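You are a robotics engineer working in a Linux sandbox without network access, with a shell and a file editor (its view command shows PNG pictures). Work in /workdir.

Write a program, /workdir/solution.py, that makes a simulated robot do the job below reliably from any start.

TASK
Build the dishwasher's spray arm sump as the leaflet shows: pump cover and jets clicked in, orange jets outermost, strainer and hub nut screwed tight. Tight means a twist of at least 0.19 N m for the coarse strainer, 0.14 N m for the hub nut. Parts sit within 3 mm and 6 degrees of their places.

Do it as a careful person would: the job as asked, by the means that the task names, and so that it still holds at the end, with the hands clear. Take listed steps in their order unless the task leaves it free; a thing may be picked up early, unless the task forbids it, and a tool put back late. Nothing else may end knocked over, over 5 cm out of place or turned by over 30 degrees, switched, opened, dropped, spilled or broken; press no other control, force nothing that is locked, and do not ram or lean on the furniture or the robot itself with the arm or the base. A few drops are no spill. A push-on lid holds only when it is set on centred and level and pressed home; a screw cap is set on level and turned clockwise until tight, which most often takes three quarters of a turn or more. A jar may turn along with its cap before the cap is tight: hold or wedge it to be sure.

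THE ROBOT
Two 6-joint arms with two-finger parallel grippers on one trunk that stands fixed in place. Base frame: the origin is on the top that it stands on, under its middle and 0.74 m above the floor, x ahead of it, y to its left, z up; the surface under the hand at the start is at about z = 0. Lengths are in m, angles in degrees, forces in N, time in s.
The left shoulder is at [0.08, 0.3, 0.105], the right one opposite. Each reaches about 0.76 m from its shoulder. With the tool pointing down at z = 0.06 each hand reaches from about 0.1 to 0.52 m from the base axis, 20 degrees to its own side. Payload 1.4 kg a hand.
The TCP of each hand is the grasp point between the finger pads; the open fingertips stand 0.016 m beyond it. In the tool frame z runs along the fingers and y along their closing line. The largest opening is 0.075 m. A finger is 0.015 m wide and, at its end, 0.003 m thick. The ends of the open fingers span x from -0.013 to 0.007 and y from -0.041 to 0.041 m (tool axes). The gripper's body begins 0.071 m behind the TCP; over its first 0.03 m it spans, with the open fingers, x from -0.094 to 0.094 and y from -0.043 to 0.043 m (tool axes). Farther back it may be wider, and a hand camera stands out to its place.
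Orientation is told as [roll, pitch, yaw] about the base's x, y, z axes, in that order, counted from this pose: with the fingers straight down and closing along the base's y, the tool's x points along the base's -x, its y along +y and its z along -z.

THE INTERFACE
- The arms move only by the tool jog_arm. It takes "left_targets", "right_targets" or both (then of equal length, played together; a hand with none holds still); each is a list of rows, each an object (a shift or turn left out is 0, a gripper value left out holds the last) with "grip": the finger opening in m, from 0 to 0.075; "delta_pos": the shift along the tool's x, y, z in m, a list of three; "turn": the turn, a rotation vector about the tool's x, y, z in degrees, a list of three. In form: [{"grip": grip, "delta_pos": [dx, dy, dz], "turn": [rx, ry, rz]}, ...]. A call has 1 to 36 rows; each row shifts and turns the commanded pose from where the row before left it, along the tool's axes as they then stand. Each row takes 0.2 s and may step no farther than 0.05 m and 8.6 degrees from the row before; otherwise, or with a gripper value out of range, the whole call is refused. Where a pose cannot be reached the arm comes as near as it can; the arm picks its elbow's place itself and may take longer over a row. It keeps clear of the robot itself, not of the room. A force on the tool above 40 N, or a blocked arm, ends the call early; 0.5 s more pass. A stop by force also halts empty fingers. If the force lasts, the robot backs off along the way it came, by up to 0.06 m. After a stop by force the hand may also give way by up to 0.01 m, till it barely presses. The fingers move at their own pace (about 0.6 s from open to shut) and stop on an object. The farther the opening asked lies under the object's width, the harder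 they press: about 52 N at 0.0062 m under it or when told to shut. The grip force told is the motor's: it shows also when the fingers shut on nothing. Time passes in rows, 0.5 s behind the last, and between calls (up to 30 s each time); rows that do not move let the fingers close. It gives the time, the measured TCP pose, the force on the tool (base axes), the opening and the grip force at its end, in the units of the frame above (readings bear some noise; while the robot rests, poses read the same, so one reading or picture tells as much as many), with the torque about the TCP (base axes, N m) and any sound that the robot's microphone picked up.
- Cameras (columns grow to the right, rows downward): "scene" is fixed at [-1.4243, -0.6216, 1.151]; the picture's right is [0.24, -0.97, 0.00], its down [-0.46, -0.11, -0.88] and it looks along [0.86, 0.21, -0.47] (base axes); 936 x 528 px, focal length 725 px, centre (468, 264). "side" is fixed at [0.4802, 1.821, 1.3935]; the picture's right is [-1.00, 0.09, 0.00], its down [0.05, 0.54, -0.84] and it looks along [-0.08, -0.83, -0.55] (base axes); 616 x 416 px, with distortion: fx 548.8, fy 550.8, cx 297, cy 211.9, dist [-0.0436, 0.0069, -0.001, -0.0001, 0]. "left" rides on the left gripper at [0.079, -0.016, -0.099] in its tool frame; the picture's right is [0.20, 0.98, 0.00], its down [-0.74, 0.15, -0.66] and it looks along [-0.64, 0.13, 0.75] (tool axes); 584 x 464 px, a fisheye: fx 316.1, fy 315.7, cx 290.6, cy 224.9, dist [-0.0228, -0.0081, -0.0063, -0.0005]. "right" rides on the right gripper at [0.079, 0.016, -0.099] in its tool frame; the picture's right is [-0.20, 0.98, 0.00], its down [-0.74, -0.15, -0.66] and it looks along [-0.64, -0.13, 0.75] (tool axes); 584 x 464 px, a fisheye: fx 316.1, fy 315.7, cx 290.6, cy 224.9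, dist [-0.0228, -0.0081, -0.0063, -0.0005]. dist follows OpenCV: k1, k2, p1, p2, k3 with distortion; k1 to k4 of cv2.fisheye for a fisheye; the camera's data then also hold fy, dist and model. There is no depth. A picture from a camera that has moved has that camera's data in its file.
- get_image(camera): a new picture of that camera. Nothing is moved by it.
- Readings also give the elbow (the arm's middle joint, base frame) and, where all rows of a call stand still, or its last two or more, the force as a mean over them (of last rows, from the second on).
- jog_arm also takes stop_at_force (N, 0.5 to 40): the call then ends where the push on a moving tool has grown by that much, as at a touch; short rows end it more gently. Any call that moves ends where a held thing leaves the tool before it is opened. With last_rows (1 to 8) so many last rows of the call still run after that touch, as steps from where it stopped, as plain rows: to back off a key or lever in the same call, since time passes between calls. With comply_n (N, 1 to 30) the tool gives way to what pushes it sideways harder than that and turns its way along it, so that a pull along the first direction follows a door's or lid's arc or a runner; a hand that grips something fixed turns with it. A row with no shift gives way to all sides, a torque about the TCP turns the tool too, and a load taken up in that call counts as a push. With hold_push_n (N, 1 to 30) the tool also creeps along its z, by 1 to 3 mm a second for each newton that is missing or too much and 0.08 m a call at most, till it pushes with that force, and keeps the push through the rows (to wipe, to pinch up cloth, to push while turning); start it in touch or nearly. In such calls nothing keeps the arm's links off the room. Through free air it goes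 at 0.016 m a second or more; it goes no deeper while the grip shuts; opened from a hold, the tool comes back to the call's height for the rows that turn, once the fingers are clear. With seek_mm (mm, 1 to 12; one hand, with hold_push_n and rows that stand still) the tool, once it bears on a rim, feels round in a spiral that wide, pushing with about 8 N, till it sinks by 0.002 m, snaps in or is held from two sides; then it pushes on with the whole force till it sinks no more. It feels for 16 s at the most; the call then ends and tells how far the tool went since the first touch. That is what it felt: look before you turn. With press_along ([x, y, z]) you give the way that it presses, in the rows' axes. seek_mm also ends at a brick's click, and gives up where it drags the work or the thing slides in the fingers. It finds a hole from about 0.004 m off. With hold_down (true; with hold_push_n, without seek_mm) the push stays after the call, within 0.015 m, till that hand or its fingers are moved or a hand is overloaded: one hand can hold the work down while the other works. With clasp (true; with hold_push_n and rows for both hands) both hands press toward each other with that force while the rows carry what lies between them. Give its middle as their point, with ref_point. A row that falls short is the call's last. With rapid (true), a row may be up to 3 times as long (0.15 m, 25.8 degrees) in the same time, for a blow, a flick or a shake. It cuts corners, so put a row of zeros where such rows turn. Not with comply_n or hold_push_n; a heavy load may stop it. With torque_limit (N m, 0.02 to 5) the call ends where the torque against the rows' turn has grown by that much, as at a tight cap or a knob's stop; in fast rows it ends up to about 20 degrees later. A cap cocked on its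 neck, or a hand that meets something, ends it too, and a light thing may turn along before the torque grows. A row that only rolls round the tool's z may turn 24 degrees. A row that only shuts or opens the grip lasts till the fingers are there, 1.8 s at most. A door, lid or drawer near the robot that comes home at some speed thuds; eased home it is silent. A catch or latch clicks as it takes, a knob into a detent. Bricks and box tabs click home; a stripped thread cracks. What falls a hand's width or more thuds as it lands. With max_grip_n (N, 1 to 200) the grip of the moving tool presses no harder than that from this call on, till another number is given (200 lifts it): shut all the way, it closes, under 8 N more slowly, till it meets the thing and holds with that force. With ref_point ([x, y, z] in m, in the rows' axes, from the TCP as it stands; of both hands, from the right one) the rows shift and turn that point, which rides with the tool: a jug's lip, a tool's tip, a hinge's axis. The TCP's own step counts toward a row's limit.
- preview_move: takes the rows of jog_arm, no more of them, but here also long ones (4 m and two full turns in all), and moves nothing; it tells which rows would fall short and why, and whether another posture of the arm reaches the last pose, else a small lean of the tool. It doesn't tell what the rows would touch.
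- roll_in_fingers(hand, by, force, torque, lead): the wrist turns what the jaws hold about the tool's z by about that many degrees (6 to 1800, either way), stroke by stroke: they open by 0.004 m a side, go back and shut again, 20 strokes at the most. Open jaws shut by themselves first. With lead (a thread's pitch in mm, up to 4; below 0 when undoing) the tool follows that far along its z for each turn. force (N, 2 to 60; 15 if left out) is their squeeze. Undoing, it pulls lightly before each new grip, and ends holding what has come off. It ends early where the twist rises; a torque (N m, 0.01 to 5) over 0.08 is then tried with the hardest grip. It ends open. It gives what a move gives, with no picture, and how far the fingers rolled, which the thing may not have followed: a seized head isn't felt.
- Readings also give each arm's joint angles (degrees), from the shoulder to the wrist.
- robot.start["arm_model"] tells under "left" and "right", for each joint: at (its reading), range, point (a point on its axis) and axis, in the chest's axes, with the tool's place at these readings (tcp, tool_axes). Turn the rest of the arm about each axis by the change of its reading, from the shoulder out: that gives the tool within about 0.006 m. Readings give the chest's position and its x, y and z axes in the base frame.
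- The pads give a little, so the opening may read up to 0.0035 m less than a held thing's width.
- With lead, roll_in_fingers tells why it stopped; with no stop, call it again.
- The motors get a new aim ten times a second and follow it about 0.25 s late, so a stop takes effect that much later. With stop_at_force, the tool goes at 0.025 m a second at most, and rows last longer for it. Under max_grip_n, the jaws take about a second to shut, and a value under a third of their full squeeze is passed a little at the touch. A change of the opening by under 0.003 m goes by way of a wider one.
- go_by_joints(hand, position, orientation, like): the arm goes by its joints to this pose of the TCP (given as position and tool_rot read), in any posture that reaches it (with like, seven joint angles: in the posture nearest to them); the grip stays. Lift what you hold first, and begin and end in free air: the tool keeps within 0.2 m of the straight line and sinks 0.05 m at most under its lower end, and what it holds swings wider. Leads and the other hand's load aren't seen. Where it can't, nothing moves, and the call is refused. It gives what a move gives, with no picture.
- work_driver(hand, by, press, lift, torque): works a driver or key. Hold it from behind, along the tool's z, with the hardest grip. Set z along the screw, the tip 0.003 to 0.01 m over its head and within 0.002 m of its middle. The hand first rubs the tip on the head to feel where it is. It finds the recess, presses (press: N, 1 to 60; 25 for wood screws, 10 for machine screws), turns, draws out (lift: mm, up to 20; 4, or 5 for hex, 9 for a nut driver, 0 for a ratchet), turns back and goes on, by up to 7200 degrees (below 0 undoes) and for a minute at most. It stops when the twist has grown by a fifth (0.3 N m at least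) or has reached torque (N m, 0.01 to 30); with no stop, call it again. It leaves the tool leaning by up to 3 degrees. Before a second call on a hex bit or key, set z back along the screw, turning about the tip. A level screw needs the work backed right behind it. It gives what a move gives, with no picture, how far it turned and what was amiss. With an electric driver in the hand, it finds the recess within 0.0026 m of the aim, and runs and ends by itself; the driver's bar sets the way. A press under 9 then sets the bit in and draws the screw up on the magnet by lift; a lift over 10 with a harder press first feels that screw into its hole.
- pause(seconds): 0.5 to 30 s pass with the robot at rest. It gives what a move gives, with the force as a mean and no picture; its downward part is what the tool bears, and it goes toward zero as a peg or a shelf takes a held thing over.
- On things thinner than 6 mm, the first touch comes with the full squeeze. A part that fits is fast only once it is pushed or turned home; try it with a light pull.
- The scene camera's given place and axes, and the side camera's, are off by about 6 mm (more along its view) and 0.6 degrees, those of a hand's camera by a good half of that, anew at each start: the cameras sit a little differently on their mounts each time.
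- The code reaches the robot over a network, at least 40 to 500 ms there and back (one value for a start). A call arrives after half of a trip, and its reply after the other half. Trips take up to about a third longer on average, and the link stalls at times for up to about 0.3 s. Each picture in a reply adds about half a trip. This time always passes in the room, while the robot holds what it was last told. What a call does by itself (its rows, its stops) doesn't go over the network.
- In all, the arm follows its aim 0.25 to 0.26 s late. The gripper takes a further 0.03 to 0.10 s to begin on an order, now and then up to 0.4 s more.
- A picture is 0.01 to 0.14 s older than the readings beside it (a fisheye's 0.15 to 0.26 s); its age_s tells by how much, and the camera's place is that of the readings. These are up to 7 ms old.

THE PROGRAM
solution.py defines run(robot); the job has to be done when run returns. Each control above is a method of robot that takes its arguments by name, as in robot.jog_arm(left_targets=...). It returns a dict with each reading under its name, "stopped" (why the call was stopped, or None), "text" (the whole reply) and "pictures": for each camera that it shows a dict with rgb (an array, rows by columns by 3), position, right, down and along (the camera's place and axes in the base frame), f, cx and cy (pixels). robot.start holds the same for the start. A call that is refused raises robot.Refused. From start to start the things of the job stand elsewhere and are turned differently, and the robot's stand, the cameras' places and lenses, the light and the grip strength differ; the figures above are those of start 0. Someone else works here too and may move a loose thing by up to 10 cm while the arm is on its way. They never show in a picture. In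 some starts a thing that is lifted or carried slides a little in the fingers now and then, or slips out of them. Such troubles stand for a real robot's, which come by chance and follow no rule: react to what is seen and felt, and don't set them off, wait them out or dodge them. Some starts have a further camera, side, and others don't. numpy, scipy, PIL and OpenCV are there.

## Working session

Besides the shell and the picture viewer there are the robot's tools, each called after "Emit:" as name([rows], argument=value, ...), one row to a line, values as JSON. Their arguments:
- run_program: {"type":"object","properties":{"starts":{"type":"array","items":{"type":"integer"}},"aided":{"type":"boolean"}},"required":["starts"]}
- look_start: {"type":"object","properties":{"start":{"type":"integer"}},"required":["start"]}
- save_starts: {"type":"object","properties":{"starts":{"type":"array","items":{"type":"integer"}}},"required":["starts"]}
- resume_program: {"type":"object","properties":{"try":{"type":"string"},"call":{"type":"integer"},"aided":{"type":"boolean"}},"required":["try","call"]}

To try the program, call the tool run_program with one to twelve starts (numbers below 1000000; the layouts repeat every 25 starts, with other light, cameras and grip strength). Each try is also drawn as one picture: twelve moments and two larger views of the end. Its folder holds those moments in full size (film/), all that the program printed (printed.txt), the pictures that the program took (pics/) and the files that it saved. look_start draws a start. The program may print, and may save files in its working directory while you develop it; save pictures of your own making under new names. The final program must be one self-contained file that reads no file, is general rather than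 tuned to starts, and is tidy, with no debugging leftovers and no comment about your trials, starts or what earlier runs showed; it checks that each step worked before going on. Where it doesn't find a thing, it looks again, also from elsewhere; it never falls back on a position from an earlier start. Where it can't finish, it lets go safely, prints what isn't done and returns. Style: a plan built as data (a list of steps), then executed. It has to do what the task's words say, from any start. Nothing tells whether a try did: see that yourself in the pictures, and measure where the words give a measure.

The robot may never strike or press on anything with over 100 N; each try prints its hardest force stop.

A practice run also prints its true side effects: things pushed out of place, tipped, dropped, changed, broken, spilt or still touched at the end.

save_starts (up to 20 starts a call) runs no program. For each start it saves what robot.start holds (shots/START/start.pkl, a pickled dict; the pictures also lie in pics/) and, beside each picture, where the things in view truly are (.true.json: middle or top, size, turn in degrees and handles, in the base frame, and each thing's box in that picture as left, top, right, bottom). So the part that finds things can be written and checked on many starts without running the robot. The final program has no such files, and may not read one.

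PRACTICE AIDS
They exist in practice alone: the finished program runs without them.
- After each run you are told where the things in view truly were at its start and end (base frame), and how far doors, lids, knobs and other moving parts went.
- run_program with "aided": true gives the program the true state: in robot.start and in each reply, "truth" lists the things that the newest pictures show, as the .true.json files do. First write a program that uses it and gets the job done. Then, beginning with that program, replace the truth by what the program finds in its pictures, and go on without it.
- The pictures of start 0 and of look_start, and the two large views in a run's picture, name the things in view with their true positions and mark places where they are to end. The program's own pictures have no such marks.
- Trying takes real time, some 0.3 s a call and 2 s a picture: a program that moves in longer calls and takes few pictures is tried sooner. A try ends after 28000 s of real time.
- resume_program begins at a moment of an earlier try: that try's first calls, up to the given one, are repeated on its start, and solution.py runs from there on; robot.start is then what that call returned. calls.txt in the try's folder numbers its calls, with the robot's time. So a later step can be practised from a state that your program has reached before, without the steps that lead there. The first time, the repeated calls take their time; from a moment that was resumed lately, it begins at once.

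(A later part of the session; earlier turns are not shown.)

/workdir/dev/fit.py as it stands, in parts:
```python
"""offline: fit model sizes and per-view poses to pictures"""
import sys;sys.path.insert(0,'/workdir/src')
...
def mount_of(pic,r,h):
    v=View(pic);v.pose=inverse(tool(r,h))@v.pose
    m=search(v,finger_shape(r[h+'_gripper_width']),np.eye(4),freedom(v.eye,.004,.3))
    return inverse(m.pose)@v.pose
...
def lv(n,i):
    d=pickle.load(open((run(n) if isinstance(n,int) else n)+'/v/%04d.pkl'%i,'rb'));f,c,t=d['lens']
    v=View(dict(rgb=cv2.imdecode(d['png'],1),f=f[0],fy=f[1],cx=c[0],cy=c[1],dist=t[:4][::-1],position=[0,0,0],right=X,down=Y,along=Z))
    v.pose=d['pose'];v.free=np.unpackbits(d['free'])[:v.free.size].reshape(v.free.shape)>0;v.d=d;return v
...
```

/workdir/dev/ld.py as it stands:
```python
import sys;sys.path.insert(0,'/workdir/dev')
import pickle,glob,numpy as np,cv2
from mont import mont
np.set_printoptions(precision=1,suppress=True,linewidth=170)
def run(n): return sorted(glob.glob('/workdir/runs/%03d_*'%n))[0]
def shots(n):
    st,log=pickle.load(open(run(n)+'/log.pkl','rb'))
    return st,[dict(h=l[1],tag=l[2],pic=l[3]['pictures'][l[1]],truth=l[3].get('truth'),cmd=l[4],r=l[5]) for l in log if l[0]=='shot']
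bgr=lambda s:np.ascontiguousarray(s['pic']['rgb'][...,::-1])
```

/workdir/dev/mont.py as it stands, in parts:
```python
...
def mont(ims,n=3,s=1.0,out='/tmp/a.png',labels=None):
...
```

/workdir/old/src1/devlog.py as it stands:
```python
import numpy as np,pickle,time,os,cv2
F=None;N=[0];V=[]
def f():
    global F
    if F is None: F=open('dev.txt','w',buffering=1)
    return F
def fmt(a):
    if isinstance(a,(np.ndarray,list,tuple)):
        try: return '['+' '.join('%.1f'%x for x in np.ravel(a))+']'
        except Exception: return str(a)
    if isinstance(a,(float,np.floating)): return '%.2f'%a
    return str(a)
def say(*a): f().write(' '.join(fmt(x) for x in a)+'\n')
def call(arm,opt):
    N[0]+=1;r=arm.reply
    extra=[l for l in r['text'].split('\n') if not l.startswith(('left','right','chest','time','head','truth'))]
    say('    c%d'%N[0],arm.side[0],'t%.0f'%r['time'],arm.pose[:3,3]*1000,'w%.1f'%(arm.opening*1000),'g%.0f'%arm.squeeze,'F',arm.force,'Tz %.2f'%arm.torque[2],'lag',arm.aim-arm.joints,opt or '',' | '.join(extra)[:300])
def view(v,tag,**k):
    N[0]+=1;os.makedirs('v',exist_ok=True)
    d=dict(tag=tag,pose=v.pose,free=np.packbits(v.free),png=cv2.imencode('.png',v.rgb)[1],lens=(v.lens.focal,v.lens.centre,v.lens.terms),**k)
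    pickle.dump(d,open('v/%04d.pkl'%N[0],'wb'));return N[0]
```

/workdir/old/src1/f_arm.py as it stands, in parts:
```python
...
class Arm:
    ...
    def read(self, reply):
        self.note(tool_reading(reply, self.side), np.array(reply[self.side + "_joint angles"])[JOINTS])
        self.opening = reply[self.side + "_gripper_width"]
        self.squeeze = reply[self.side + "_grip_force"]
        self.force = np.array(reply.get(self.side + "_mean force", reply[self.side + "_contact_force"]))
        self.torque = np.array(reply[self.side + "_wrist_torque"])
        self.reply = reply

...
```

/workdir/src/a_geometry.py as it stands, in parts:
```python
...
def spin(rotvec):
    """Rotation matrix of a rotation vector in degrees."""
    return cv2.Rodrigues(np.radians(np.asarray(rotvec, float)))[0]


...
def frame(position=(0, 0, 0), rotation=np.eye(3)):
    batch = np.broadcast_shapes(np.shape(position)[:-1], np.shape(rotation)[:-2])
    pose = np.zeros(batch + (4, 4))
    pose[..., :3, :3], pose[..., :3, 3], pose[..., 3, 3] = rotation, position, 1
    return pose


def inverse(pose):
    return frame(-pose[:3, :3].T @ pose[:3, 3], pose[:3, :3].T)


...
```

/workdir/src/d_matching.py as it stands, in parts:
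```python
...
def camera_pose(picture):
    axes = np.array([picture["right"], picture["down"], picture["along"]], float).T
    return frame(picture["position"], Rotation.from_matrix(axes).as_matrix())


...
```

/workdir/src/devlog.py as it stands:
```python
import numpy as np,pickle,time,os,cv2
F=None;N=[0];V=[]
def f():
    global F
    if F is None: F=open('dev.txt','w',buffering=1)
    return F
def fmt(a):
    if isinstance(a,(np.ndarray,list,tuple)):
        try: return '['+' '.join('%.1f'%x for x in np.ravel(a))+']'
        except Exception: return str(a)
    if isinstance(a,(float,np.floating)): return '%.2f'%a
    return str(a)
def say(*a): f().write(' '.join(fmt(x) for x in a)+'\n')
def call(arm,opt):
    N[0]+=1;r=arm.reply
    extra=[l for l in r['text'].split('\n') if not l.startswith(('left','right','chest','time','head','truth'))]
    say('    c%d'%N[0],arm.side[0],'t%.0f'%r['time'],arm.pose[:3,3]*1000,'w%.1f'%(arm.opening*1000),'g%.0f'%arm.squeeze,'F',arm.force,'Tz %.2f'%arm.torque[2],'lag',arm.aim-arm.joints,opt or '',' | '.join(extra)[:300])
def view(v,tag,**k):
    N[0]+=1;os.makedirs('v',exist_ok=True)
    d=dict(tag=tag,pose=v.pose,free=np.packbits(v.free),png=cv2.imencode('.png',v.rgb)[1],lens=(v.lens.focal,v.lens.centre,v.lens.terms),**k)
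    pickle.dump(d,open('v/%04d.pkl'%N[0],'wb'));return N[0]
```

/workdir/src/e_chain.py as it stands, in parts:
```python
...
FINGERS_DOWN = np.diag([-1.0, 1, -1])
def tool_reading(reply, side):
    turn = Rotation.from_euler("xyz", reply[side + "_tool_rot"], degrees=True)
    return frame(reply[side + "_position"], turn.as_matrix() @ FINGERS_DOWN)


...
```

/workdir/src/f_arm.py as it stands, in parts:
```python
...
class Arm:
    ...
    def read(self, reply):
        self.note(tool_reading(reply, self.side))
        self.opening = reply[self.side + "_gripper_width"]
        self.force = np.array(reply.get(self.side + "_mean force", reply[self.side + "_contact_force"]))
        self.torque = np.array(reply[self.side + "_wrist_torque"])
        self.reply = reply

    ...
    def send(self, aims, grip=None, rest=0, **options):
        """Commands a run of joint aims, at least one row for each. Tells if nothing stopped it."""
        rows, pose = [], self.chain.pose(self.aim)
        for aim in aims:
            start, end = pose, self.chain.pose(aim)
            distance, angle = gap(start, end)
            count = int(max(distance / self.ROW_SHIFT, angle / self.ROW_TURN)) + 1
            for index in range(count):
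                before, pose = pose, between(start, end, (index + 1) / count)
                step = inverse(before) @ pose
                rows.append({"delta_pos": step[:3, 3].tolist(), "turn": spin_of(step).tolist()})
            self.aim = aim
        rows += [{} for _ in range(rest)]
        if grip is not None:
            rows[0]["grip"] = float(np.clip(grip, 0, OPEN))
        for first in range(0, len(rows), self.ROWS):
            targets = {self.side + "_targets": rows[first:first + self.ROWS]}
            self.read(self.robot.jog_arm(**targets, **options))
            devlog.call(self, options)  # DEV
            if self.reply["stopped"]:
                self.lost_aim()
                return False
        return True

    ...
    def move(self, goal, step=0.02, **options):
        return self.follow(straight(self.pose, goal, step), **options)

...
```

```bash
cd /workdir; sed -i "s/'g%.0f'%arm.squeeze/'g%.0f'%r[arm.side+'_grip_force']/" src/devlog.py; sed -i '1a cv2.setNumThreads(1)' src/devlog.py
cat > dev/fake.py <<'E'
"""kinematic stand-in, only to catch crashes before a real run"""
from fit import *
from e_chain import *
class Fake:
    class Refused(Exception): pass
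    def __init__(s,n):
        s.start=pickle.load(open(f'/workdir/shots/{n}/start.pkl','rb'));s.T={h:tool_reading(s.start,h) for h in('left','right')}
        s.M={h:inverse(s.T[h])@camera_pose(s.start['pictures'][h]) for h in s.T};s.w=dict(left=.075,right=.075);s.t=0
    def reply(s):
        r=dict(stopped=None,text='',time=s.t)
        for h,T in s.T.items():
            r.update({h+'_position':T[:3,3],h+'_tool_rot':Rotation.from_matrix(T[:3,:3]@FINGERS_DOWN).as_euler('xyz',degrees=True),h+'_gripper_width':s.w[h],h+'_grip_force':0,h+'_contact_force':[0,0,0],h+'_wrist_torque':[0,0,0]})
        return r
    def jog_arm(s,**k):
        for h in s.T:
            rows=k.get(h+'_targets',[]);assert len(rows)<=36
            for r in rows:
                d,t=r.get('delta_pos',[0,0,0]),r.get('turn',[0,0,0]);assert np.linalg.norm(d)<=.05 and np.linalg.norm(t)<=8.6,r
                s.T[h]=s.T[h]@frame(d,spin(t));s.w[h]=r.get('grip',s.w[h]);s.t+=.2
        s.t+=.5;return s.reply()
    def get_image(s,camera):
        p=dict(s.start['pictures'][camera]);C=s.T[camera]@s.M[camera];p.update(position=C[:3,3],right=C[:3,0],down=C[:3,1],along=C[:3,2]);return dict(pictures={camera:p})
E
mkdir -p /tmp/w; dev/py -c "
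from fake import *
import os,t3;os.chdir('/tmp/w');f=Fake(4);t3.run(f);print(f.t,open('dev.txt').read()[-600:])"
```

```text
20.99999999999997  -382.0 246.9] w75.0 g0 F [0.0 0.0 0.0] Tz 0.00 lag [0.3 0.6 -0.3 0.7 -0.3 0.9]  
    c7 r t12 [373.7 -267.0 241.4] w75.0 g0 F [0.0 0.0 0.0] Tz 0.00 lag [0.6 -0.4 0.3 -0.5 0.3 -0.5]  
    c9 r t13 [334.8 -149.2 244.6] w75.0 g0 F [0.0 0.0 0.0] Tz 0.00 lag [0.3 0.3 -0.2 0.3 -0.2 0.4]  
    c11 r t15 [261.9 -57.5 243.0] w75.0 g0 F [0.0 0.0 0.0] Tz 0.00 lag [0.5 -0.2 0.2 -0.2 0.2 -0.3]  
left True
    c13 l t19 [354.1 190.3 245.7] w75.0 g0 F [0.0 0.0 0.0] Tz 0.00 lag [-0.0 0.0 -0.0 -0.0 0.0 0.0]  
    c15 l t21 [279.5 76.0 237.9] w75.0 g0 F [0.0 0.0 0.0] Tz 0.00 lag [0.2 -0.7 0.2 -1.0 -0.3 1.1]  
```

Emit:
run_program(starts=[26,29,33,38,42,43,47,40,45,28,31,37])

```text
start 26: the program ran to its end; ended at 23 s after 16 calls; force stops 0; side effects: none; picture: runs/009_start26/film.png
truly, at the start (base frame, m): pump impeller middle [0.432, -0.427, 0.03], turned 22.0 degrees; check valve middle [0.323, -0.5, 0.035], turned -90.0 degrees; steel screen middle [0.373, 0.195, 0.039], turned 0.0 degrees; fine filter middle [0.481, -0.36, 0.049], turned -90.0 degrees; thrust washer middle [0.263, -0.498, 0.028], turned -90.0 degrees; new spray arm middle [0.273, -0.17, 0.026], turned -90.0 degrees; pump cover middle [0.188, -0.217, 0.014], turned 115.0 degrees; coarse strainer middle [0.492, -0.608, 0.026], turned 156.0 degrees; hub nut middle [0.165, -0.515, 0.011], turned 80.0 degrees; drive jet middle [0.265, -0.403, 0.033], turned -90.0 degrees; wash jet middle [0.323, -0.355, 0.033], turned -90.0 degrees; wash jet middle [0.323, -0.451, 0.033], turned -90.0 degrees; wash jet middle [0.265, -0.355, 0.033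], turned -90.0 degrees; wash jet middle [0.265, -0.451, 0.033], turned -90.0 degrees; drive jet middle [0.323, -0.403, 0.033], turned -90.0 degrees; steel brush cup middle [0.253, -0.61, 0.043], turned 0.0 degrees
truly, at the end (base frame, m): pump impeller middle [0.432, -0.427, 0.03], turned 22.0 degrees; check valve middle [0.323, -0.5, 0.035], turned -90.0 degrees; steel screen middle [0.373, 0.195, 0.039], turned 0.0 degrees; fine filter middle [0.481, -0.36, 0.049], turned -90.0 degrees; thrust washer middle [0.263, -0.498, 0.028], turned -90.0 degrees; new spray arm middle [0.273, -0.17, 0.026], turned -90.0 degrees; pump cover middle [0.188, -0.217, 0.014], turned 115.0 degrees; coarse strainer middle [0.492, -0.608, 0.026], turned 156.0 degrees; hub nut middle [0.165, -0.515, 0.011], turned 80.0 degrees; drive jet middle [0.265, -0.403, 0.033], turned -90.0 degrees; wash jet middle [0.323, -0.355, 0.033], turned -90.0 degrees; wash jet middle [0.323, -0.451, 0.033], turned -90.0 degrees; wash jet middle [0.265, -0.355, 0.033], turned -90.0 degrees; wash jet middle [0.265, -0.451, 0.033], turned -90.0 degrees; drive jet middle [0.323, -0.403, 0.033], turned -90.0 degrees; sump board middle [0.373, -0.14, 0.017], turned -90.0 degrees

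start 29: the program ran to its end; ended at 24 s after 16 calls; force stops 0; side effects: none; picture: runs/009_start29/film.png
truly, at the start (base frame, m): pump impeller middle [0.207, -0.422, 0.02], turned 83.0 degrees; check valve middle [0.323, -0.5, 0.035], turned -90.0 degrees; steel screen middle [0.373, 0.195, 0.039], turned 0.0 degrees; fine filter middle [0.481, -0.36, 0.049], turned -90.0 degrees; thrust washer middle [0.263, -0.498, 0.028], turned -90.0 degrees; new spray arm middle [0.239, -0.124, 0.026], turned 57.0 degrees; pump cover middle [0.391, -0.345, 0.032], turned -90.0 degrees; coarse strainer middle [0.497, -0.6, 0.027], turned -175.0 degrees; hub nut middle [0.444, -0.439, 0.029], turned -137.0 degrees; drive jet middle [0.265, -0.403, 0.033], turned -90.0 degrees; wash jet middle [0.323, -0.355, 0.033], turned -90.0 degrees; wash jet middle [0.323, -0.451, 0.033], turned -90.0 degrees; wash jet middle [0.265, -0.355, 0.033], turned -90.0 degrees; wash jet middle [0.265, -0.451, 0.033], turned -90.0 degrees; drive jet middle [0.323, -0.403, 0.033], turned -90.0 degrees; steel brush cup middle [0.253, -0.61, 0.043], turned 0.0 degrees
truly, at the end (base frame, m): pump impeller middle [0.207, -0.422, 0.02], turned 83.0 degrees; check valve middle [0.323, -0.5, 0.035], turned -90.0 degrees; steel screen middle [0.373, 0.195, 0.039], turned 0.0 degrees; fine filter middle [0.481, -0.36, 0.049], turned -90.0 degrees; thrust washer middle [0.263, -0.498, 0.028], turned -90.0 degrees; new spray arm middle [0.239, -0.124, 0.026], turned 57.0 degrees; pump cover middle [0.391, -0.345, 0.032], turned -90.0 degrees; coarse strainer middle [0.497, -0.6, 0.027], turned -175.0 degrees; hub nut middle [0.444, -0.439, 0.029], turned -137.0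 degrees; drive jet middle [0.265, -0.403, 0.033], turned -90.0 degrees; wash jet middle [0.323, -0.355, 0.033], turned -90.0 degrees; wash jet middle [0.323, -0.451, 0.033], turned -90.0 degrees; wash jet middle [0.265, -0.355, 0.033], turned -90.0 degrees; wash jet middle [0.265, -0.451, 0.033], turned -90.0 degrees; drive jet middle [0.323, -0.403, 0.033], turned -90.0 degrees; sump board middle [0.373, -0.14, 0.017], turned -90.0 degrees

start 33: the program ran to its end; ended at 25 s after 16 calls; force stops 0; side effects: none; picture: runs/009_start33/film.png
truly, at the start (base frame, m): pump impeller middle [0.482, -0.562, 0.012], turned 46.0 degrees; check valve middle [0.323, -0.5, 0.035], turned -90.0 degrees; steel screen middle [0.373, 0.195, 0.039], turned 0.0 degrees; fine filter middle [0.481, -0.36, 0.049], turned -90.0 degrees; thrust washer middle [0.263, -0.498, 0.028], turned -90.0 degrees; new spray arm middle [0.186, -0.142, 0.019], turned 104.0 degrees; pump cover middle [0.403, -0.38, 0.032], turned -98.0 degrees; coarse strainer middle [0.383, -0.513, 0.049], turned -21.0 degrees; hub nut middle [0.201, -0.412, 0.011], turned 59.0 degrees; drive jet middle [0.265, -0.403, 0.033], turned -90.0 degrees; wash jet middle [0.323, -0.355, 0.033], turned -90.0 degrees; wash jet middle [0.323, -0.451, 0.033], turned -90.0 degrees; wash jet middle [0.265, -0.355, 0.033], turned -90.0 degrees; wash jet middle [0.265, -0.451, 0.033], turned -90.0 degrees; drive jet middle [0.323, -0.403, 0.033], turned -90.0 degrees; steel brush cup middle [0.253, -0.61, 0.043], turned 0.0 degrees
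truly, at the end (base frame, m): pump impeller middle [0.482, -0.562, 0.012], turned 46.0 degrees; check valve middle [0.323, -0.5, 0.035], turned -90.0 degrees; steel screen middle [0.373, 0.195, 0.039], turned 0.0 degrees; fine filter middle [0.481, -0.36, 0.049], turned -90.0 degrees; thrust washer middle [0.263, -0.498, 0.028], turned -90.0 degrees; new spray arm middle [0.186, -0.142, 0.019], turned 104.0 degrees; pump cover middle [0.403, -0.38, 0.032], turned -98.0 degrees; coarse strainer middle [0.383, -0.513, 0.049], turned -21.0 degrees; hub nut middle [0.201, -0.412, 0.011], turned 59.0 degrees; drive jet middle [0.265, -0.403, 0.033], turned -90.0 degrees; wash jet middle [0.323, -0.355, 0.033], turned -90.0 degrees; wash jet middle [0.323, -0.451, 0.033], turned -90.0 degrees; wash jet middle [0.265, -0.355, 0.033], turned -90.0 degrees; wash jet middle [0.265, -0.451, 0.033], turned -90.0 degrees; drive jet middle [0.323, -0.403, 0.033], turned -90.0 degrees; sump board middle [0.373, -0.14, 0.017], turned -90.0 degrees

start 38: the program ran to its end; ended at 22 s after 16 calls; force stops 0; side effects: none; picture: runs/009_start38/film.png
truly, at the start (base frame, m): pump impeller middle [0.38, -0.454, 0.03], turned 39.0 degrees; check valve middle [0.323, -0.5, 0.035], turned -90.0 degrees; steel screen middle [0.373, 0.195, 0.039], turned 0.0 degrees; fine filter middle [0.481, -0.36, 0.049], turned -90.0 degrees; thrust washer middle [0.263, -0.498, 0.028], turned -90.0 degrees; new spray arm middle [0.191, -0.181, 0.008], turned -88.0 degrees; pump cover middle [0.391, -0.345, 0.032], turned -90.0 degrees; coarse strainer middle [0.441, -0.604, 0.026], turned -148.0 degrees; hub nut middle [0.36, -0.554, 0.016], turned 174.0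 degrees; drive jet middle [0.265, -0.403, 0.033], turned -90.0 degrees; wash jet middle [0.323, -0.355, 0.033], turned -90.0 degrees; wash jet middle [0.323, -0.451, 0.033], turned -90.0 degrees; wash jet middle [0.265, -0.355, 0.033], turned -90.0 degrees; wash jet middle [0.265, -0.451, 0.033], turned -90.0 degrees; drive jet middle [0.323, -0.403, 0.033], turned -90.0 degrees; steel brush cup middle [0.253, -0.61, 0.043], turned 0.0 degrees
truly, at the end (base frame, m): pump impeller middle [0.38, -0.454, 0.03], turned 39.0 degrees; check valve middle [0.323, -0.5, 0.035], turned -90.0 degrees; steel screen middle [0.373, 0.195, 0.039], turned 0.0 degrees; fine filter middle [0.481, -0.36, 0.049], turned -90.0 degrees; thrust washer middle [0.263, -0.498, 0.028], turned -90.0 degrees; new spray arm middle [0.191, -0.181, 0.008], turned -88.0 degrees; pump cover middle [0.391, -0.345, 0.032], turned -90.0 degrees; coarse strainer middle [0.441, -0.604, 0.026], turned -148.0 degrees; hub nut middle [0.36, -0.554, 0.016], turned 174.0 degrees; drive jet middle [0.265, -0.403, 0.033], turned -90.0 degrees; wash jet middle [0.323, -0.355, 0.033], turned -90.0 degrees; wash jet middle [0.323, -0.451, 0.033], turned -90.0 degrees; wash jet middle [0.265, -0.355, 0.033], turned -90.0 degrees; wash jet middle [0.265, -0.451, 0.033], turned -90.0 degrees; drive jet middle [0.323, -0.403, 0.033], turned -90.0 degrees; sump board middle [0.373, -0.14, 0.017], turned -90.0 degrees

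start 42: the program ran to its end; ended at 23 s after 16 calls; force stops 0; side effects: none; picture: runs/009_start42/film.png
truly, at the start (base frame, m): pump impeller middle [0.427, -0.579, 0.012], turned -70.0 degrees; check valve middle [0.323, -0.5, 0.035], turned -90.0 degrees; steel screen middle [0.373, 0.195, 0.039], turned 0.0 degrees; fine filter middle [0.481, -0.36, 0.049], turned -90.0 degrees; thrust washer middle [0.263, -0.498, 0.028], turned -90.0 degrees; new spray arm middle [0.273, -0.17, 0.026], turned -90.0 degrees; pump cover middle [0.17, -0.213, 0.014], turned -11.0 degrees; coarse strainer middle [0.424, -0.46, 0.049], turned -100.0 degrees; hub nut middle [0.197, -0.495, 0.016], turned 67.0 degrees; drive jet middle [0.265, -0.403, 0.033], turned -90.0 degrees; wash jet middle [0.323, -0.355, 0.033], turned -90.0 degrees; wash jet middle [0.323, -0.451, 0.033], turned -90.0 degrees; wash jet middle [0.265, -0.355, 0.033], turned -90.0 degrees; wash jet middle [0.265, -0.451, 0.033], turned -90.0 degrees; drive jet middle [0.323, -0.403, 0.033], turned -90.0 degrees; steel brush cup middle [0.253, -0.61, 0.043], turned 0.0 degrees
truly, at the end (base frame, m): pump impeller middle [0.427, -0.579, 0.012], turned -70.0 degrees; check valve middle [0.323, -0.5, 0.035], turned -90.0 degrees; steel screen middle [0.373, 0.195, 0.039], turned 0.0 degrees; fine filter middle [0.481, -0.36, 0.049], turned -90.0 degrees; thrust washer middle [0.263, -0.498, 0.028], turned -90.0 degrees; new spray arm middle [0.273, -0.17, 0.026], turned -90.0 degrees; pump cover middle [0.17, -0.213, 0.014], turned -11.0 degrees; coarse strainer middle [0.424, -0.46, 0.049], turned -100.0 degrees; hub nut middle [0.197, -0.495, 0.016], turned 67.0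 degrees; drive jet middle [0.265, -0.403, 0.033], turned -90.0 degrees; wash jet middle [0.323, -0.355, 0.033], turned -90.0 degrees; wash jet middle [0.323, -0.451, 0.033], turned -90.0 degrees; wash jet middle [0.265, -0.355, 0.033], turned -90.0 degrees; wash jet middle [0.265, -0.451, 0.033], turned -90.0 degrees; drive jet middle [0.323, -0.403, 0.033], turned -90.0 degrees; sump board middle [0.373, -0.14, 0.017], turned -90.0 degrees

start 43: the program ran to its end; ended at 26 s after 16 calls; force stops 0; side effects: none; picture: runs/009_start43/film.png
truly, at the start (base frame, m): pump impeller middle [0.183, -0.508, 0.012], turned 16.0 degrees; check valve middle [0.323, -0.5, 0.035], turned -90.0 degrees; steel screen middle [0.373, 0.195, 0.039], turned 0.0 degrees; fine filter middle [0.481, -0.36, 0.049], turned -90.0 degrees; thrust washer middle [0.263, -0.498, 0.028], turned -90.0 degrees; new spray arm middle [0.196, -0.05, 0.023], turned 136.0 degrees; pump cover middle [0.487, -0.558, 0.014], turned -54.0 degrees; coarse strainer middle [0.478, -0.46, 0.049], turned -90.0 degrees; hub nut middle [0.152, -0.297, 0.011], turned -94.0 degrees; drive jet middle [0.265, -0.403, 0.033], turned -90.0 degrees; wash jet middle [0.323, -0.355, 0.033], turned -90.0 degrees; wash jet middle [0.323, -0.451, 0.033], turned -90.0 degrees; wash jet middle [0.265, -0.355, 0.033], turned -90.0 degrees; wash jet middle [0.265, -0.451, 0.033], turned -90.0 degrees; drive jet middle [0.323, -0.403, 0.033], turned -90.0 degrees; steel brush cup middle [0.253, -0.61, 0.043], turned 0.0 degrees
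truly, at the end (base frame, m): pump impeller middle [0.183, -0.508, 0.012], turned 16.0 degrees; check valve middle [0.323, -0.5, 0.035], turned -90.0 degrees; steel screen middle [0.373, 0.195, 0.039], turned 0.0 degrees; fine filter middle [0.481, -0.36, 0.049], turned -90.0 degrees; thrust washer middle [0.263, -0.498, 0.028], turned -90.0 degrees; new spray arm middle [0.196, -0.05, 0.023], turned 136.0 degrees; pump cover middle [0.487, -0.558, 0.014], turned -54.0 degrees; coarse strainer middle [0.478, -0.46, 0.049], turned -90.0 degrees; hub nut middle [0.152, -0.297, 0.011], turned -94.0 degrees; drive jet middle [0.265, -0.403, 0.033], turned -90.0 degrees; wash jet middle [0.323, -0.355, 0.033], turned -90.0 degrees; wash jet middle [0.323, -0.451, 0.033], turned -90.0 degrees; wash jet middle [0.265, -0.355, 0.033], turned -90.0 degrees; wash jet middle [0.265, -0.451, 0.033], turned -90.0 degrees; drive jet middle [0.323, -0.403, 0.033], turned -90.0 degrees; sump board middle [0.373, -0.14, 0.017], turned -90.0 degrees

start 47: the program ran to its end; ended at 24 s after 16 calls; force stops 0; side effects: none; picture: runs/009_start47/film.png
truly, at the start (base frame, m): pump impeller middle [0.195, -0.506, 0.012], turned 164.0 degrees; check valve middle [0.323, -0.5, 0.035], turned -90.0 degrees; steel screen middle [0.373, 0.195, 0.039], turned 0.0 degrees; fine filter middle [0.481, -0.36, 0.049], turned -90.0 degrees; thrust washer middle [0.263, -0.498, 0.028], turned -90.0 degrees; new spray arm middle [0.204, -0.158, 0.022], turned 111.0 degrees; pump cover middle [0.196, -0.358, 0.023], turned 49.0 degrees; coarse strainer middle [0.454, -0.466, 0.049], turned -115.0 degrees; hub nut middle [0.416, -0.571, 0.011], turned 112.0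 degrees; drive jet middle [0.265, -0.403, 0.033], turned -90.0 degrees; wash jet middle [0.323, -0.355, 0.033], turned -90.0 degrees; wash jet middle [0.323, -0.451, 0.033], turned -90.0 degrees; wash jet middle [0.265, -0.355, 0.033], turned -90.0 degrees; wash jet middle [0.265, -0.451, 0.033], turned -90.0 degrees; drive jet middle [0.323, -0.403, 0.033], turned -90.0 degrees; steel brush cup middle [0.253, -0.61, 0.043], turned 0.0 degrees
truly, at the end (base frame, m): pump impeller middle [0.195, -0.506, 0.012], turned 164.0 degrees; check valve middle [0.323, -0.5, 0.035], turned -90.0 degrees; steel screen middle [0.373, 0.195, 0.039], turned 0.0 degrees; fine filter middle [0.481, -0.36, 0.049], turned -90.0 degrees; thrust washer middle [0.263, -0.498, 0.028], turned -90.0 degrees; new spray arm middle [0.204, -0.158, 0.022], turned 111.0 degrees; pump cover middle [0.196, -0.358, 0.023], turned 49.0 degrees; coarse strainer middle [0.454, -0.466, 0.049], turned -115.0 degrees; hub nut middle [0.416, -0.571, 0.011], turned 112.0 degrees; drive jet middle [0.265, -0.403, 0.033], turned -90.0 degrees; wash jet middle [0.323, -0.355, 0.033], turned -90.0 degrees; wash jet middle [0.323, -0.451, 0.033], turned -90.0 degrees; wash jet middle [0.265, -0.355, 0.033], turned -90.0 degrees; wash jet middle [0.265, -0.451, 0.033], turned -90.0 degrees; drive jet middle [0.323, -0.403, 0.033], turned -90.0 degrees; sump board middle [0.373, -0.14, 0.017], turned -90.0 degrees

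start 40: the program ran to its end; ended at 28 s after 16 calls; force stops 0; side effects: none; picture: runs/009_start40/film.png
truly, at the start (base frame, m): pump impeller middle [0.209, -0.314, 0.02], turned 148.0 degrees; check valve middle [0.323, -0.5, 0.035], turned -90.0 degrees; steel screen middle [0.373, 0.195, 0.039], turned 0.0 degrees; fine filter middle [0.481, -0.36, 0.049], turned -90.0 degrees; thrust washer middle [0.263, -0.498, 0.028], turned -90.0 degrees; new spray arm middle [0.273, -0.17, 0.026], turned -90.0 degrees; pump cover middle [0.18, -0.376, 0.014], turned -174.0 degrees; coarse strainer middle [0.453, -0.567, 0.031], turned 2.0 degrees; hub nut middle [0.447, -0.49, 0.029], turned 95.0 degrees; drive jet middle [0.265, -0.403, 0.033], turned -90.0 degrees; wash jet middle [0.323, -0.355, 0.033], turned -90.0 degrees; wash jet middle [0.323, -0.451, 0.033], turned -90.0 degrees; wash jet middle [0.265, -0.355, 0.033], turned -90.0 degrees; wash jet middle [0.265, -0.451, 0.033], turned -90.0 degrees; drive jet middle [0.323, -0.403, 0.033], turned -90.0 degrees; steel brush cup middle [0.253, -0.61, 0.043], turned 0.0 degrees
truly, at the end (base frame, m): pump impeller middle [0.209, -0.314, 0.02], turned 148.0 degrees; check valve middle [0.323, -0.5, 0.035], turned -90.0 degrees; steel screen middle [0.373, 0.195, 0.039], turned 0.0 degrees; fine filter middle [0.481, -0.36, 0.049], turned -90.0 degrees; thrust washer middle [0.263, -0.498, 0.028], turned -90.0 degrees; new spray arm middle [0.273, -0.17, 0.026], turned -90.0 degrees; pump cover middle [0.18, -0.376, 0.014], turned -174.0 degrees; coarse strainer middle [0.453, -0.567, 0.031], turned 2.0 degrees; hub nut middle [0.447, -0.49, 0.029], turned 95.0 degrees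; drive jet middle [0.265, -0.403, 0.033], turned -90.0 degrees; wash jet middle [0.323, -0.355, 0.033], turned -90.0 degrees; wash jet middle [0.323, -0.451, 0.033], turned -90.0 degrees; wash jet middle [0.265, -0.355, 0.033], turned -90.0 degrees; wash jet middle [0.265, -0.451, 0.033], turned -90.0 degrees; drive jet middle [0.323, -0.403, 0.033], turned -90.0 degrees; sump board middle [0.373, -0.14, 0.017], turned -90.0 degrees

start 45: the program ran to its end; ended at 25 s after 16 calls; force stops 0; side effects: none; picture: runs/009_start45/film.png
truly, at the start (base frame, m): pump impeller middle [0.202, -0.533, 0.012], turned 78.0 degrees; check valve middle [0.323, -0.5, 0.035], turned -90.0 degrees; steel screen middle [0.373, 0.195, 0.039], turned 0.0 degrees; fine filter middle [0.481, -0.36, 0.049], turned -90.0 degrees; thrust washer middle [0.263, -0.498, 0.028], turned -90.0 degrees; new spray arm middle [0.25, -0.184, 0.026], turned 106.0 degrees; pump cover middle [0.408, -0.41, 0.032], turned 174.0 degrees; coarse strainer middle [0.432, -0.596, 0.027], turned -2.0 degrees; hub nut middle [0.18, -0.41, 0.011], turned -131.0 degrees; drive jet middle [0.265, -0.403, 0.033], turned -90.0 degrees; wash jet middle [0.323, -0.355, 0.033], turned -90.0 degrees; wash jet middle [0.323, -0.451, 0.033], turned -90.0 degrees; wash jet middle [0.265, -0.355, 0.033], turned -90.0 degrees; wash jet middle [0.265, -0.451, 0.033], turned -90.0 degrees; drive jet middle [0.323, -0.403, 0.033], turned -90.0 degrees; steel brush cup middle [0.253, -0.61, 0.043], turned 0.0 degrees
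truly, at the end (base frame, m): pump impeller middle [0.202, -0.533, 0.012], turned 78.0 degrees; check valve middle [0.323, -0.5, 0.035], turned -90.0 degrees; steel screen middle [0.373, 0.195, 0.039], turned 0.0 degrees; fine filter middle [0.481, -0.36, 0.049], turned -90.0 degrees; thrust washer middle [0.263, -0.498, 0.028], turned -90.0 degrees; new spray arm middle [0.25, -0.184, 0.026], turned 106.0 degrees; pump cover middle [0.408, -0.41, 0.032], turned 174.0 degrees; coarse strainer middle [0.432, -0.596, 0.027], turned -2.0 degrees; hub nut middle [0.18, -0.41, 0.011], turned -131.0 degrees; drive jet middle [0.265, -0.403, 0.033], turned -90.0 degrees; wash jet middle [0.323, -0.355, 0.033], turned -90.0 degrees; wash jet middle [0.323, -0.451, 0.033], turned -90.0 degrees; wash jet middle [0.265, -0.355, 0.033], turned -90.0 degrees; wash jet middle [0.265, -0.451, 0.033], turned -90.0 degrees; drive jet middle [0.323, -0.403, 0.033], turned -90.0 degrees; sump board middle [0.373, -0.14, 0.017], turned -90.0 degrees

start 28: the program ran to its end; ended at 26 s after 16 calls; force stops 0; side effects: none; picture: runs/009_start28/film.png
truly, at the start (base frame, m): pump impeller middle [0.179, -0.459, 0.012], turned -124.0 degrees; check valve middle [0.323, -0.5, 0.035], turned -90.0 degrees; steel screen middle [0.373, 0.195, 0.039], turned 0.0 degrees; fine filter middle [0.481, -0.36, 0.049], turned -90.0 degrees; thrust washer middle [0.263, -0.498, 0.028], turned -90.0 degrees; new spray arm middle [0.216, -0.111, 0.025], turned -125.0 degrees; pump cover middle [0.401, -0.398, 0.032], turned -175.0 degrees; coarse strainer middle [0.189, -0.328, 0.031], turned -159.0 degrees; hub nut middle [0.445, -0.503, 0.029], turned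 -153.0 degrees; drive jet middle [0.265, -0.403, 0.033], turned -90.0 degrees; wash jet middle [0.323, -0.355, 0.033], turned -90.0 degrees; wash jet middle [0.323, -0.451, 0.033], turned -90.0 degrees; wash jet middle [0.265, -0.355, 0.033], turned -90.0 degrees; wash jet middle [0.265, -0.451, 0.033], turned -90.0 degrees; drive jet middle [0.323, -0.403, 0.033], turned -90.0 degrees; steel brush cup middle [0.253, -0.61, 0.043], turned 0.0 degrees
truly, at the end (base frame, m): pump impeller middle [0.179, -0.459, 0.012], turned -124.0 degrees; check valve middle [0.323, -0.5, 0.035], turned -90.0 degrees; steel screen middle [0.373, 0.195, 0.039], turned 0.0 degrees; fine filter middle [0.481, -0.36, 0.049], turned -90.0 degrees; thrust washer middle [0.263, -0.498, 0.028], turned -90.0 degrees; new spray arm middle [0.216, -0.111, 0.025], turned -125.0 degrees; pump cover middle [0.401, -0.398, 0.032], turned -175.0 degrees; coarse strainer middle [0.189, -0.328, 0.031], turned -159.0 degrees; hub nut middle [0.445, -0.503, 0.029], turned -153.0 degrees; drive jet middle [0.265, -0.403, 0.033], turned -90.0 degrees; wash jet middle [0.323, -0.355, 0.033], turned -90.0 degrees; wash jet middle [0.323, -0.451, 0.033], turned -90.0 degrees; wash jet middle [0.265, -0.355, 0.033], turned -90.0 degrees; wash jet middle [0.265, -0.451, 0.033], turned -90.0 degrees; drive jet middle [0.323, -0.403, 0.033], turned -90.0 degrees; sump board middle [0.373, -0.14, 0.017], turned -90.0 degrees

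start 31: the program ran to its end; ended at 23 s after 16 calls; force stops 0; side effects: none; picture: runs/009_start31/film.png
truly, at the start (base frame, m): pump impeller middle [0.293, -0.183, 0.03], turned -91.0 degrees; check valve middle [0.323, -0.5, 0.035], turned -90.0 degrees; steel screen middle [0.373, 0.195, 0.039], turned 0.0 degrees; fine filter middle [0.481, -0.36, 0.049], turned -90.0 degrees; thrust washer middle [0.263, -0.498, 0.028], turned -90.0 degrees; new spray arm middle [0.185, -0.247, 0.008], turned -87.0 degrees; pump cover middle [0.3, -0.272, 0.032], turned -103.0 degrees; coarse strainer middle [0.472, -0.498, 0.049], turned -36.0 degrees; hub nut middle [0.178, -0.535, 0.011], turned 27.0 degrees; drive jet middle [0.265, -0.403, 0.033], turned -90.0 degrees; wash jet middle [0.323, -0.355, 0.033], turned -90.0 degrees; wash jet middle [0.323, -0.451, 0.033], turned -90.0 degrees; wash jet middle [0.265, -0.355, 0.033], turned -90.0 degrees; wash jet middle [0.265, -0.451, 0.033], turned -90.0 degrees; drive jet middle [0.323, -0.403, 0.033], turned -90.0 degrees; steel brush cup middle [0.253, -0.61, 0.043], turned 0.0 degrees
truly, at the end (base frame, m): pump impeller middle [0.293, -0.183, 0.03], turned -91.0 degrees; check valve middle [0.323, -0.5, 0.035], turned -90.0 degrees; steel screen middle [0.373, 0.195, 0.039], turned 0.0 degrees; fine filter middle [0.481, -0.36, 0.049], turned -90.0 degrees; thrust washer middle [0.263, -0.498, 0.028], turned -90.0 degrees; new spray arm middle [0.185, -0.247, 0.008], turned -87.0 degrees; pump cover middle [0.3, -0.272, 0.032], turned -103.0 degrees; coarse strainer middle [0.472, -0.498, 0.049], turned -36.0 degrees; hub nut middle [0.178, -0.535, 0.011], turned 27.0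 degrees; drive jet middle [0.265, -0.403, 0.033], turned -90.0 degrees; wash jet middle [0.323, -0.355, 0.033], turned -90.0 degrees; wash jet middle [0.323, -0.451, 0.033], turned -90.0 degrees; wash jet middle [0.265, -0.355, 0.033], turned -90.0 degrees; wash jet middle [0.265, -0.451, 0.033], turned -90.0 degrees; drive jet middle [0.323, -0.403, 0.033], turned -90.0 degrees; sump board middle [0.373, -0.14, 0.017], turned -90.0 degrees

start 37: the program ran to its end; ended at 23 s after 16 calls; force stops 0; side effects: none; picture: runs/009_start37/film.png
truly, at the start (base frame, m): pump impeller middle [0.382, -0.551, 0.012], turned -2.0 degrees; check valve middle [0.323, -0.5, 0.035], turned -90.0 degrees; steel screen middle [0.373, 0.195, 0.039], turned 0.0 degrees; fine filter middle [0.481, -0.36, 0.049], turned -90.0 degrees; thrust washer middle [0.263, -0.498, 0.028], turned -90.0 degrees; new spray arm middle [0.176, -0.18, 0.008], turned 84.0 degrees; pump cover middle [0.272, -0.195, 0.032], turned -90.0 degrees; coarse strainer middle [0.262, -0.284, 0.049], turned -163.0 degrees; hub nut middle [0.201, -0.447, 0.011], turned 42.0 degrees; drive jet middle [0.265, -0.403, 0.033], turned -90.0 degrees; wash jet middle [0.323, -0.355, 0.033], turned -90.0 degrees; wash jet middle [0.323, -0.451, 0.033], turned -90.0 degrees; wash jet middle [0.265, -0.355, 0.033], turned -90.0 degrees; wash jet middle [0.265, -0.451, 0.033], turned -90.0 degrees; drive jet middle [0.323, -0.403, 0.033], turned -90.0 degrees; steel brush cup middle [0.253, -0.61, 0.043], turned 0.0 degrees
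truly, at the end (base frame, m): pump impeller middle [0.382, -0.551, 0.012], turned -2.0 degrees; check valve middle [0.323, -0.5, 0.035], turned -90.0 degrees; steel screen middle [0.373, 0.195, 0.039], turned 0.0 degrees; fine filter middle [0.481, -0.36, 0.049], turned -90.0 degrees; thrust washer middle [0.263, -0.498, 0.028], turned -90.0 degrees; new spray arm middle [0.176, -0.18, 0.008], turned 84.0 degrees; pump cover middle [0.272, -0.195, 0.032], turned -90.0 degrees; coarse strainer middle [0.262, -0.284, 0.049], turned -163.0 degrees; hub nut middle [0.201, -0.447, 0.011], turned 42.0 degrees; drive jet middle [0.265, -0.403, 0.033], turned -90.0 degrees; wash jet middle [0.323, -0.355, 0.033], turned -90.0 degrees; wash jet middle [0.323, -0.451, 0.033], turned -90.0 degrees; wash jet middle [0.265, -0.355, 0.033], turned -90.0 degrees; wash jet middle [0.265, -0.451, 0.033], turned -90.0 degrees; drive jet middle [0.323, -0.403, 0.033], turned -90.0 degrees; sump board middle [0.373, -0.14, 0.017], turned -90.0 degrees
```

```bash
cd /workdir; cat runs/009_start26/dev.txt | cut -c1-200; cat > /tmp/s7.py <<'E'
from fit import *
R='/workdir/runs/009_start%d'
def allv(r): return [lv(r,int(d[-8:-4])) for d in sorted(glob.glob(r+'/v/*.pkl'))]
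mont([v.rgb[...,::-1] for v in allv(R%26)],4,.75)
E
dev/py /tmp/s7.py
```

```text
right True
    c1 r t7 [218.9 -572.2 241.5] w75.1 g0 F [2.0 -4.7 3.3] Tz 0.01 lag [-0.5 -1.3 1.0 -0.8 1.2 -1.0]  
    c3 r t9 [310.7 -490.6 244.1] w75.1 g0 F [0.2 -2.8 0.7] Tz 0.07 lag [-0.0 -0.7 0.4 -0.4 0.5 -0.3]  
    c5 r t11 [360.8 -383.9 242.4] w75.1 g0 F [-3.0 2.9 -4.1] Tz -0.01 lag [0.6 0.7 -0.7 -0.0 -0.9 -0.0]  
    c7 r t12 [373.3 -265.1 248.8] w75.1 g0 F [2.1 -1.1 0.3] Tz 0.05 lag [0.5 -0.2 -1.0 0.0 -0.7 -0.4]  
    c9 r t14 [337.9 -151.5 238.5] w75.1 g0 F [0.5 -1.1 1.4] Tz -0.03 lag [0.8 0.4 0.2 0.9 -0.8 0.4]  
    c11 r t16 [257.3 -52.7 244.7] w75.1 g0 F [2.6 0.6 -1.0] Tz 0.09 lag [-0.7 -0.8 -0.4 0.7 -0.3 0.4]  
left True
    c13 l t21 [355.3 190.1 242.3] w74.9 g0 F [4.1 0.0 3.7] Tz -0.01 lag [0.5 -1.1 0.9 -0.7 -0.9 1.0]  
    c15 l t23 [279.4 73.3 244.8] w74.9 g0 F [4.3 -1.2 4.1] Tz 0.05 lag [0.3 -0.9 1.0 0.7 -0.7 -1.1]  
```

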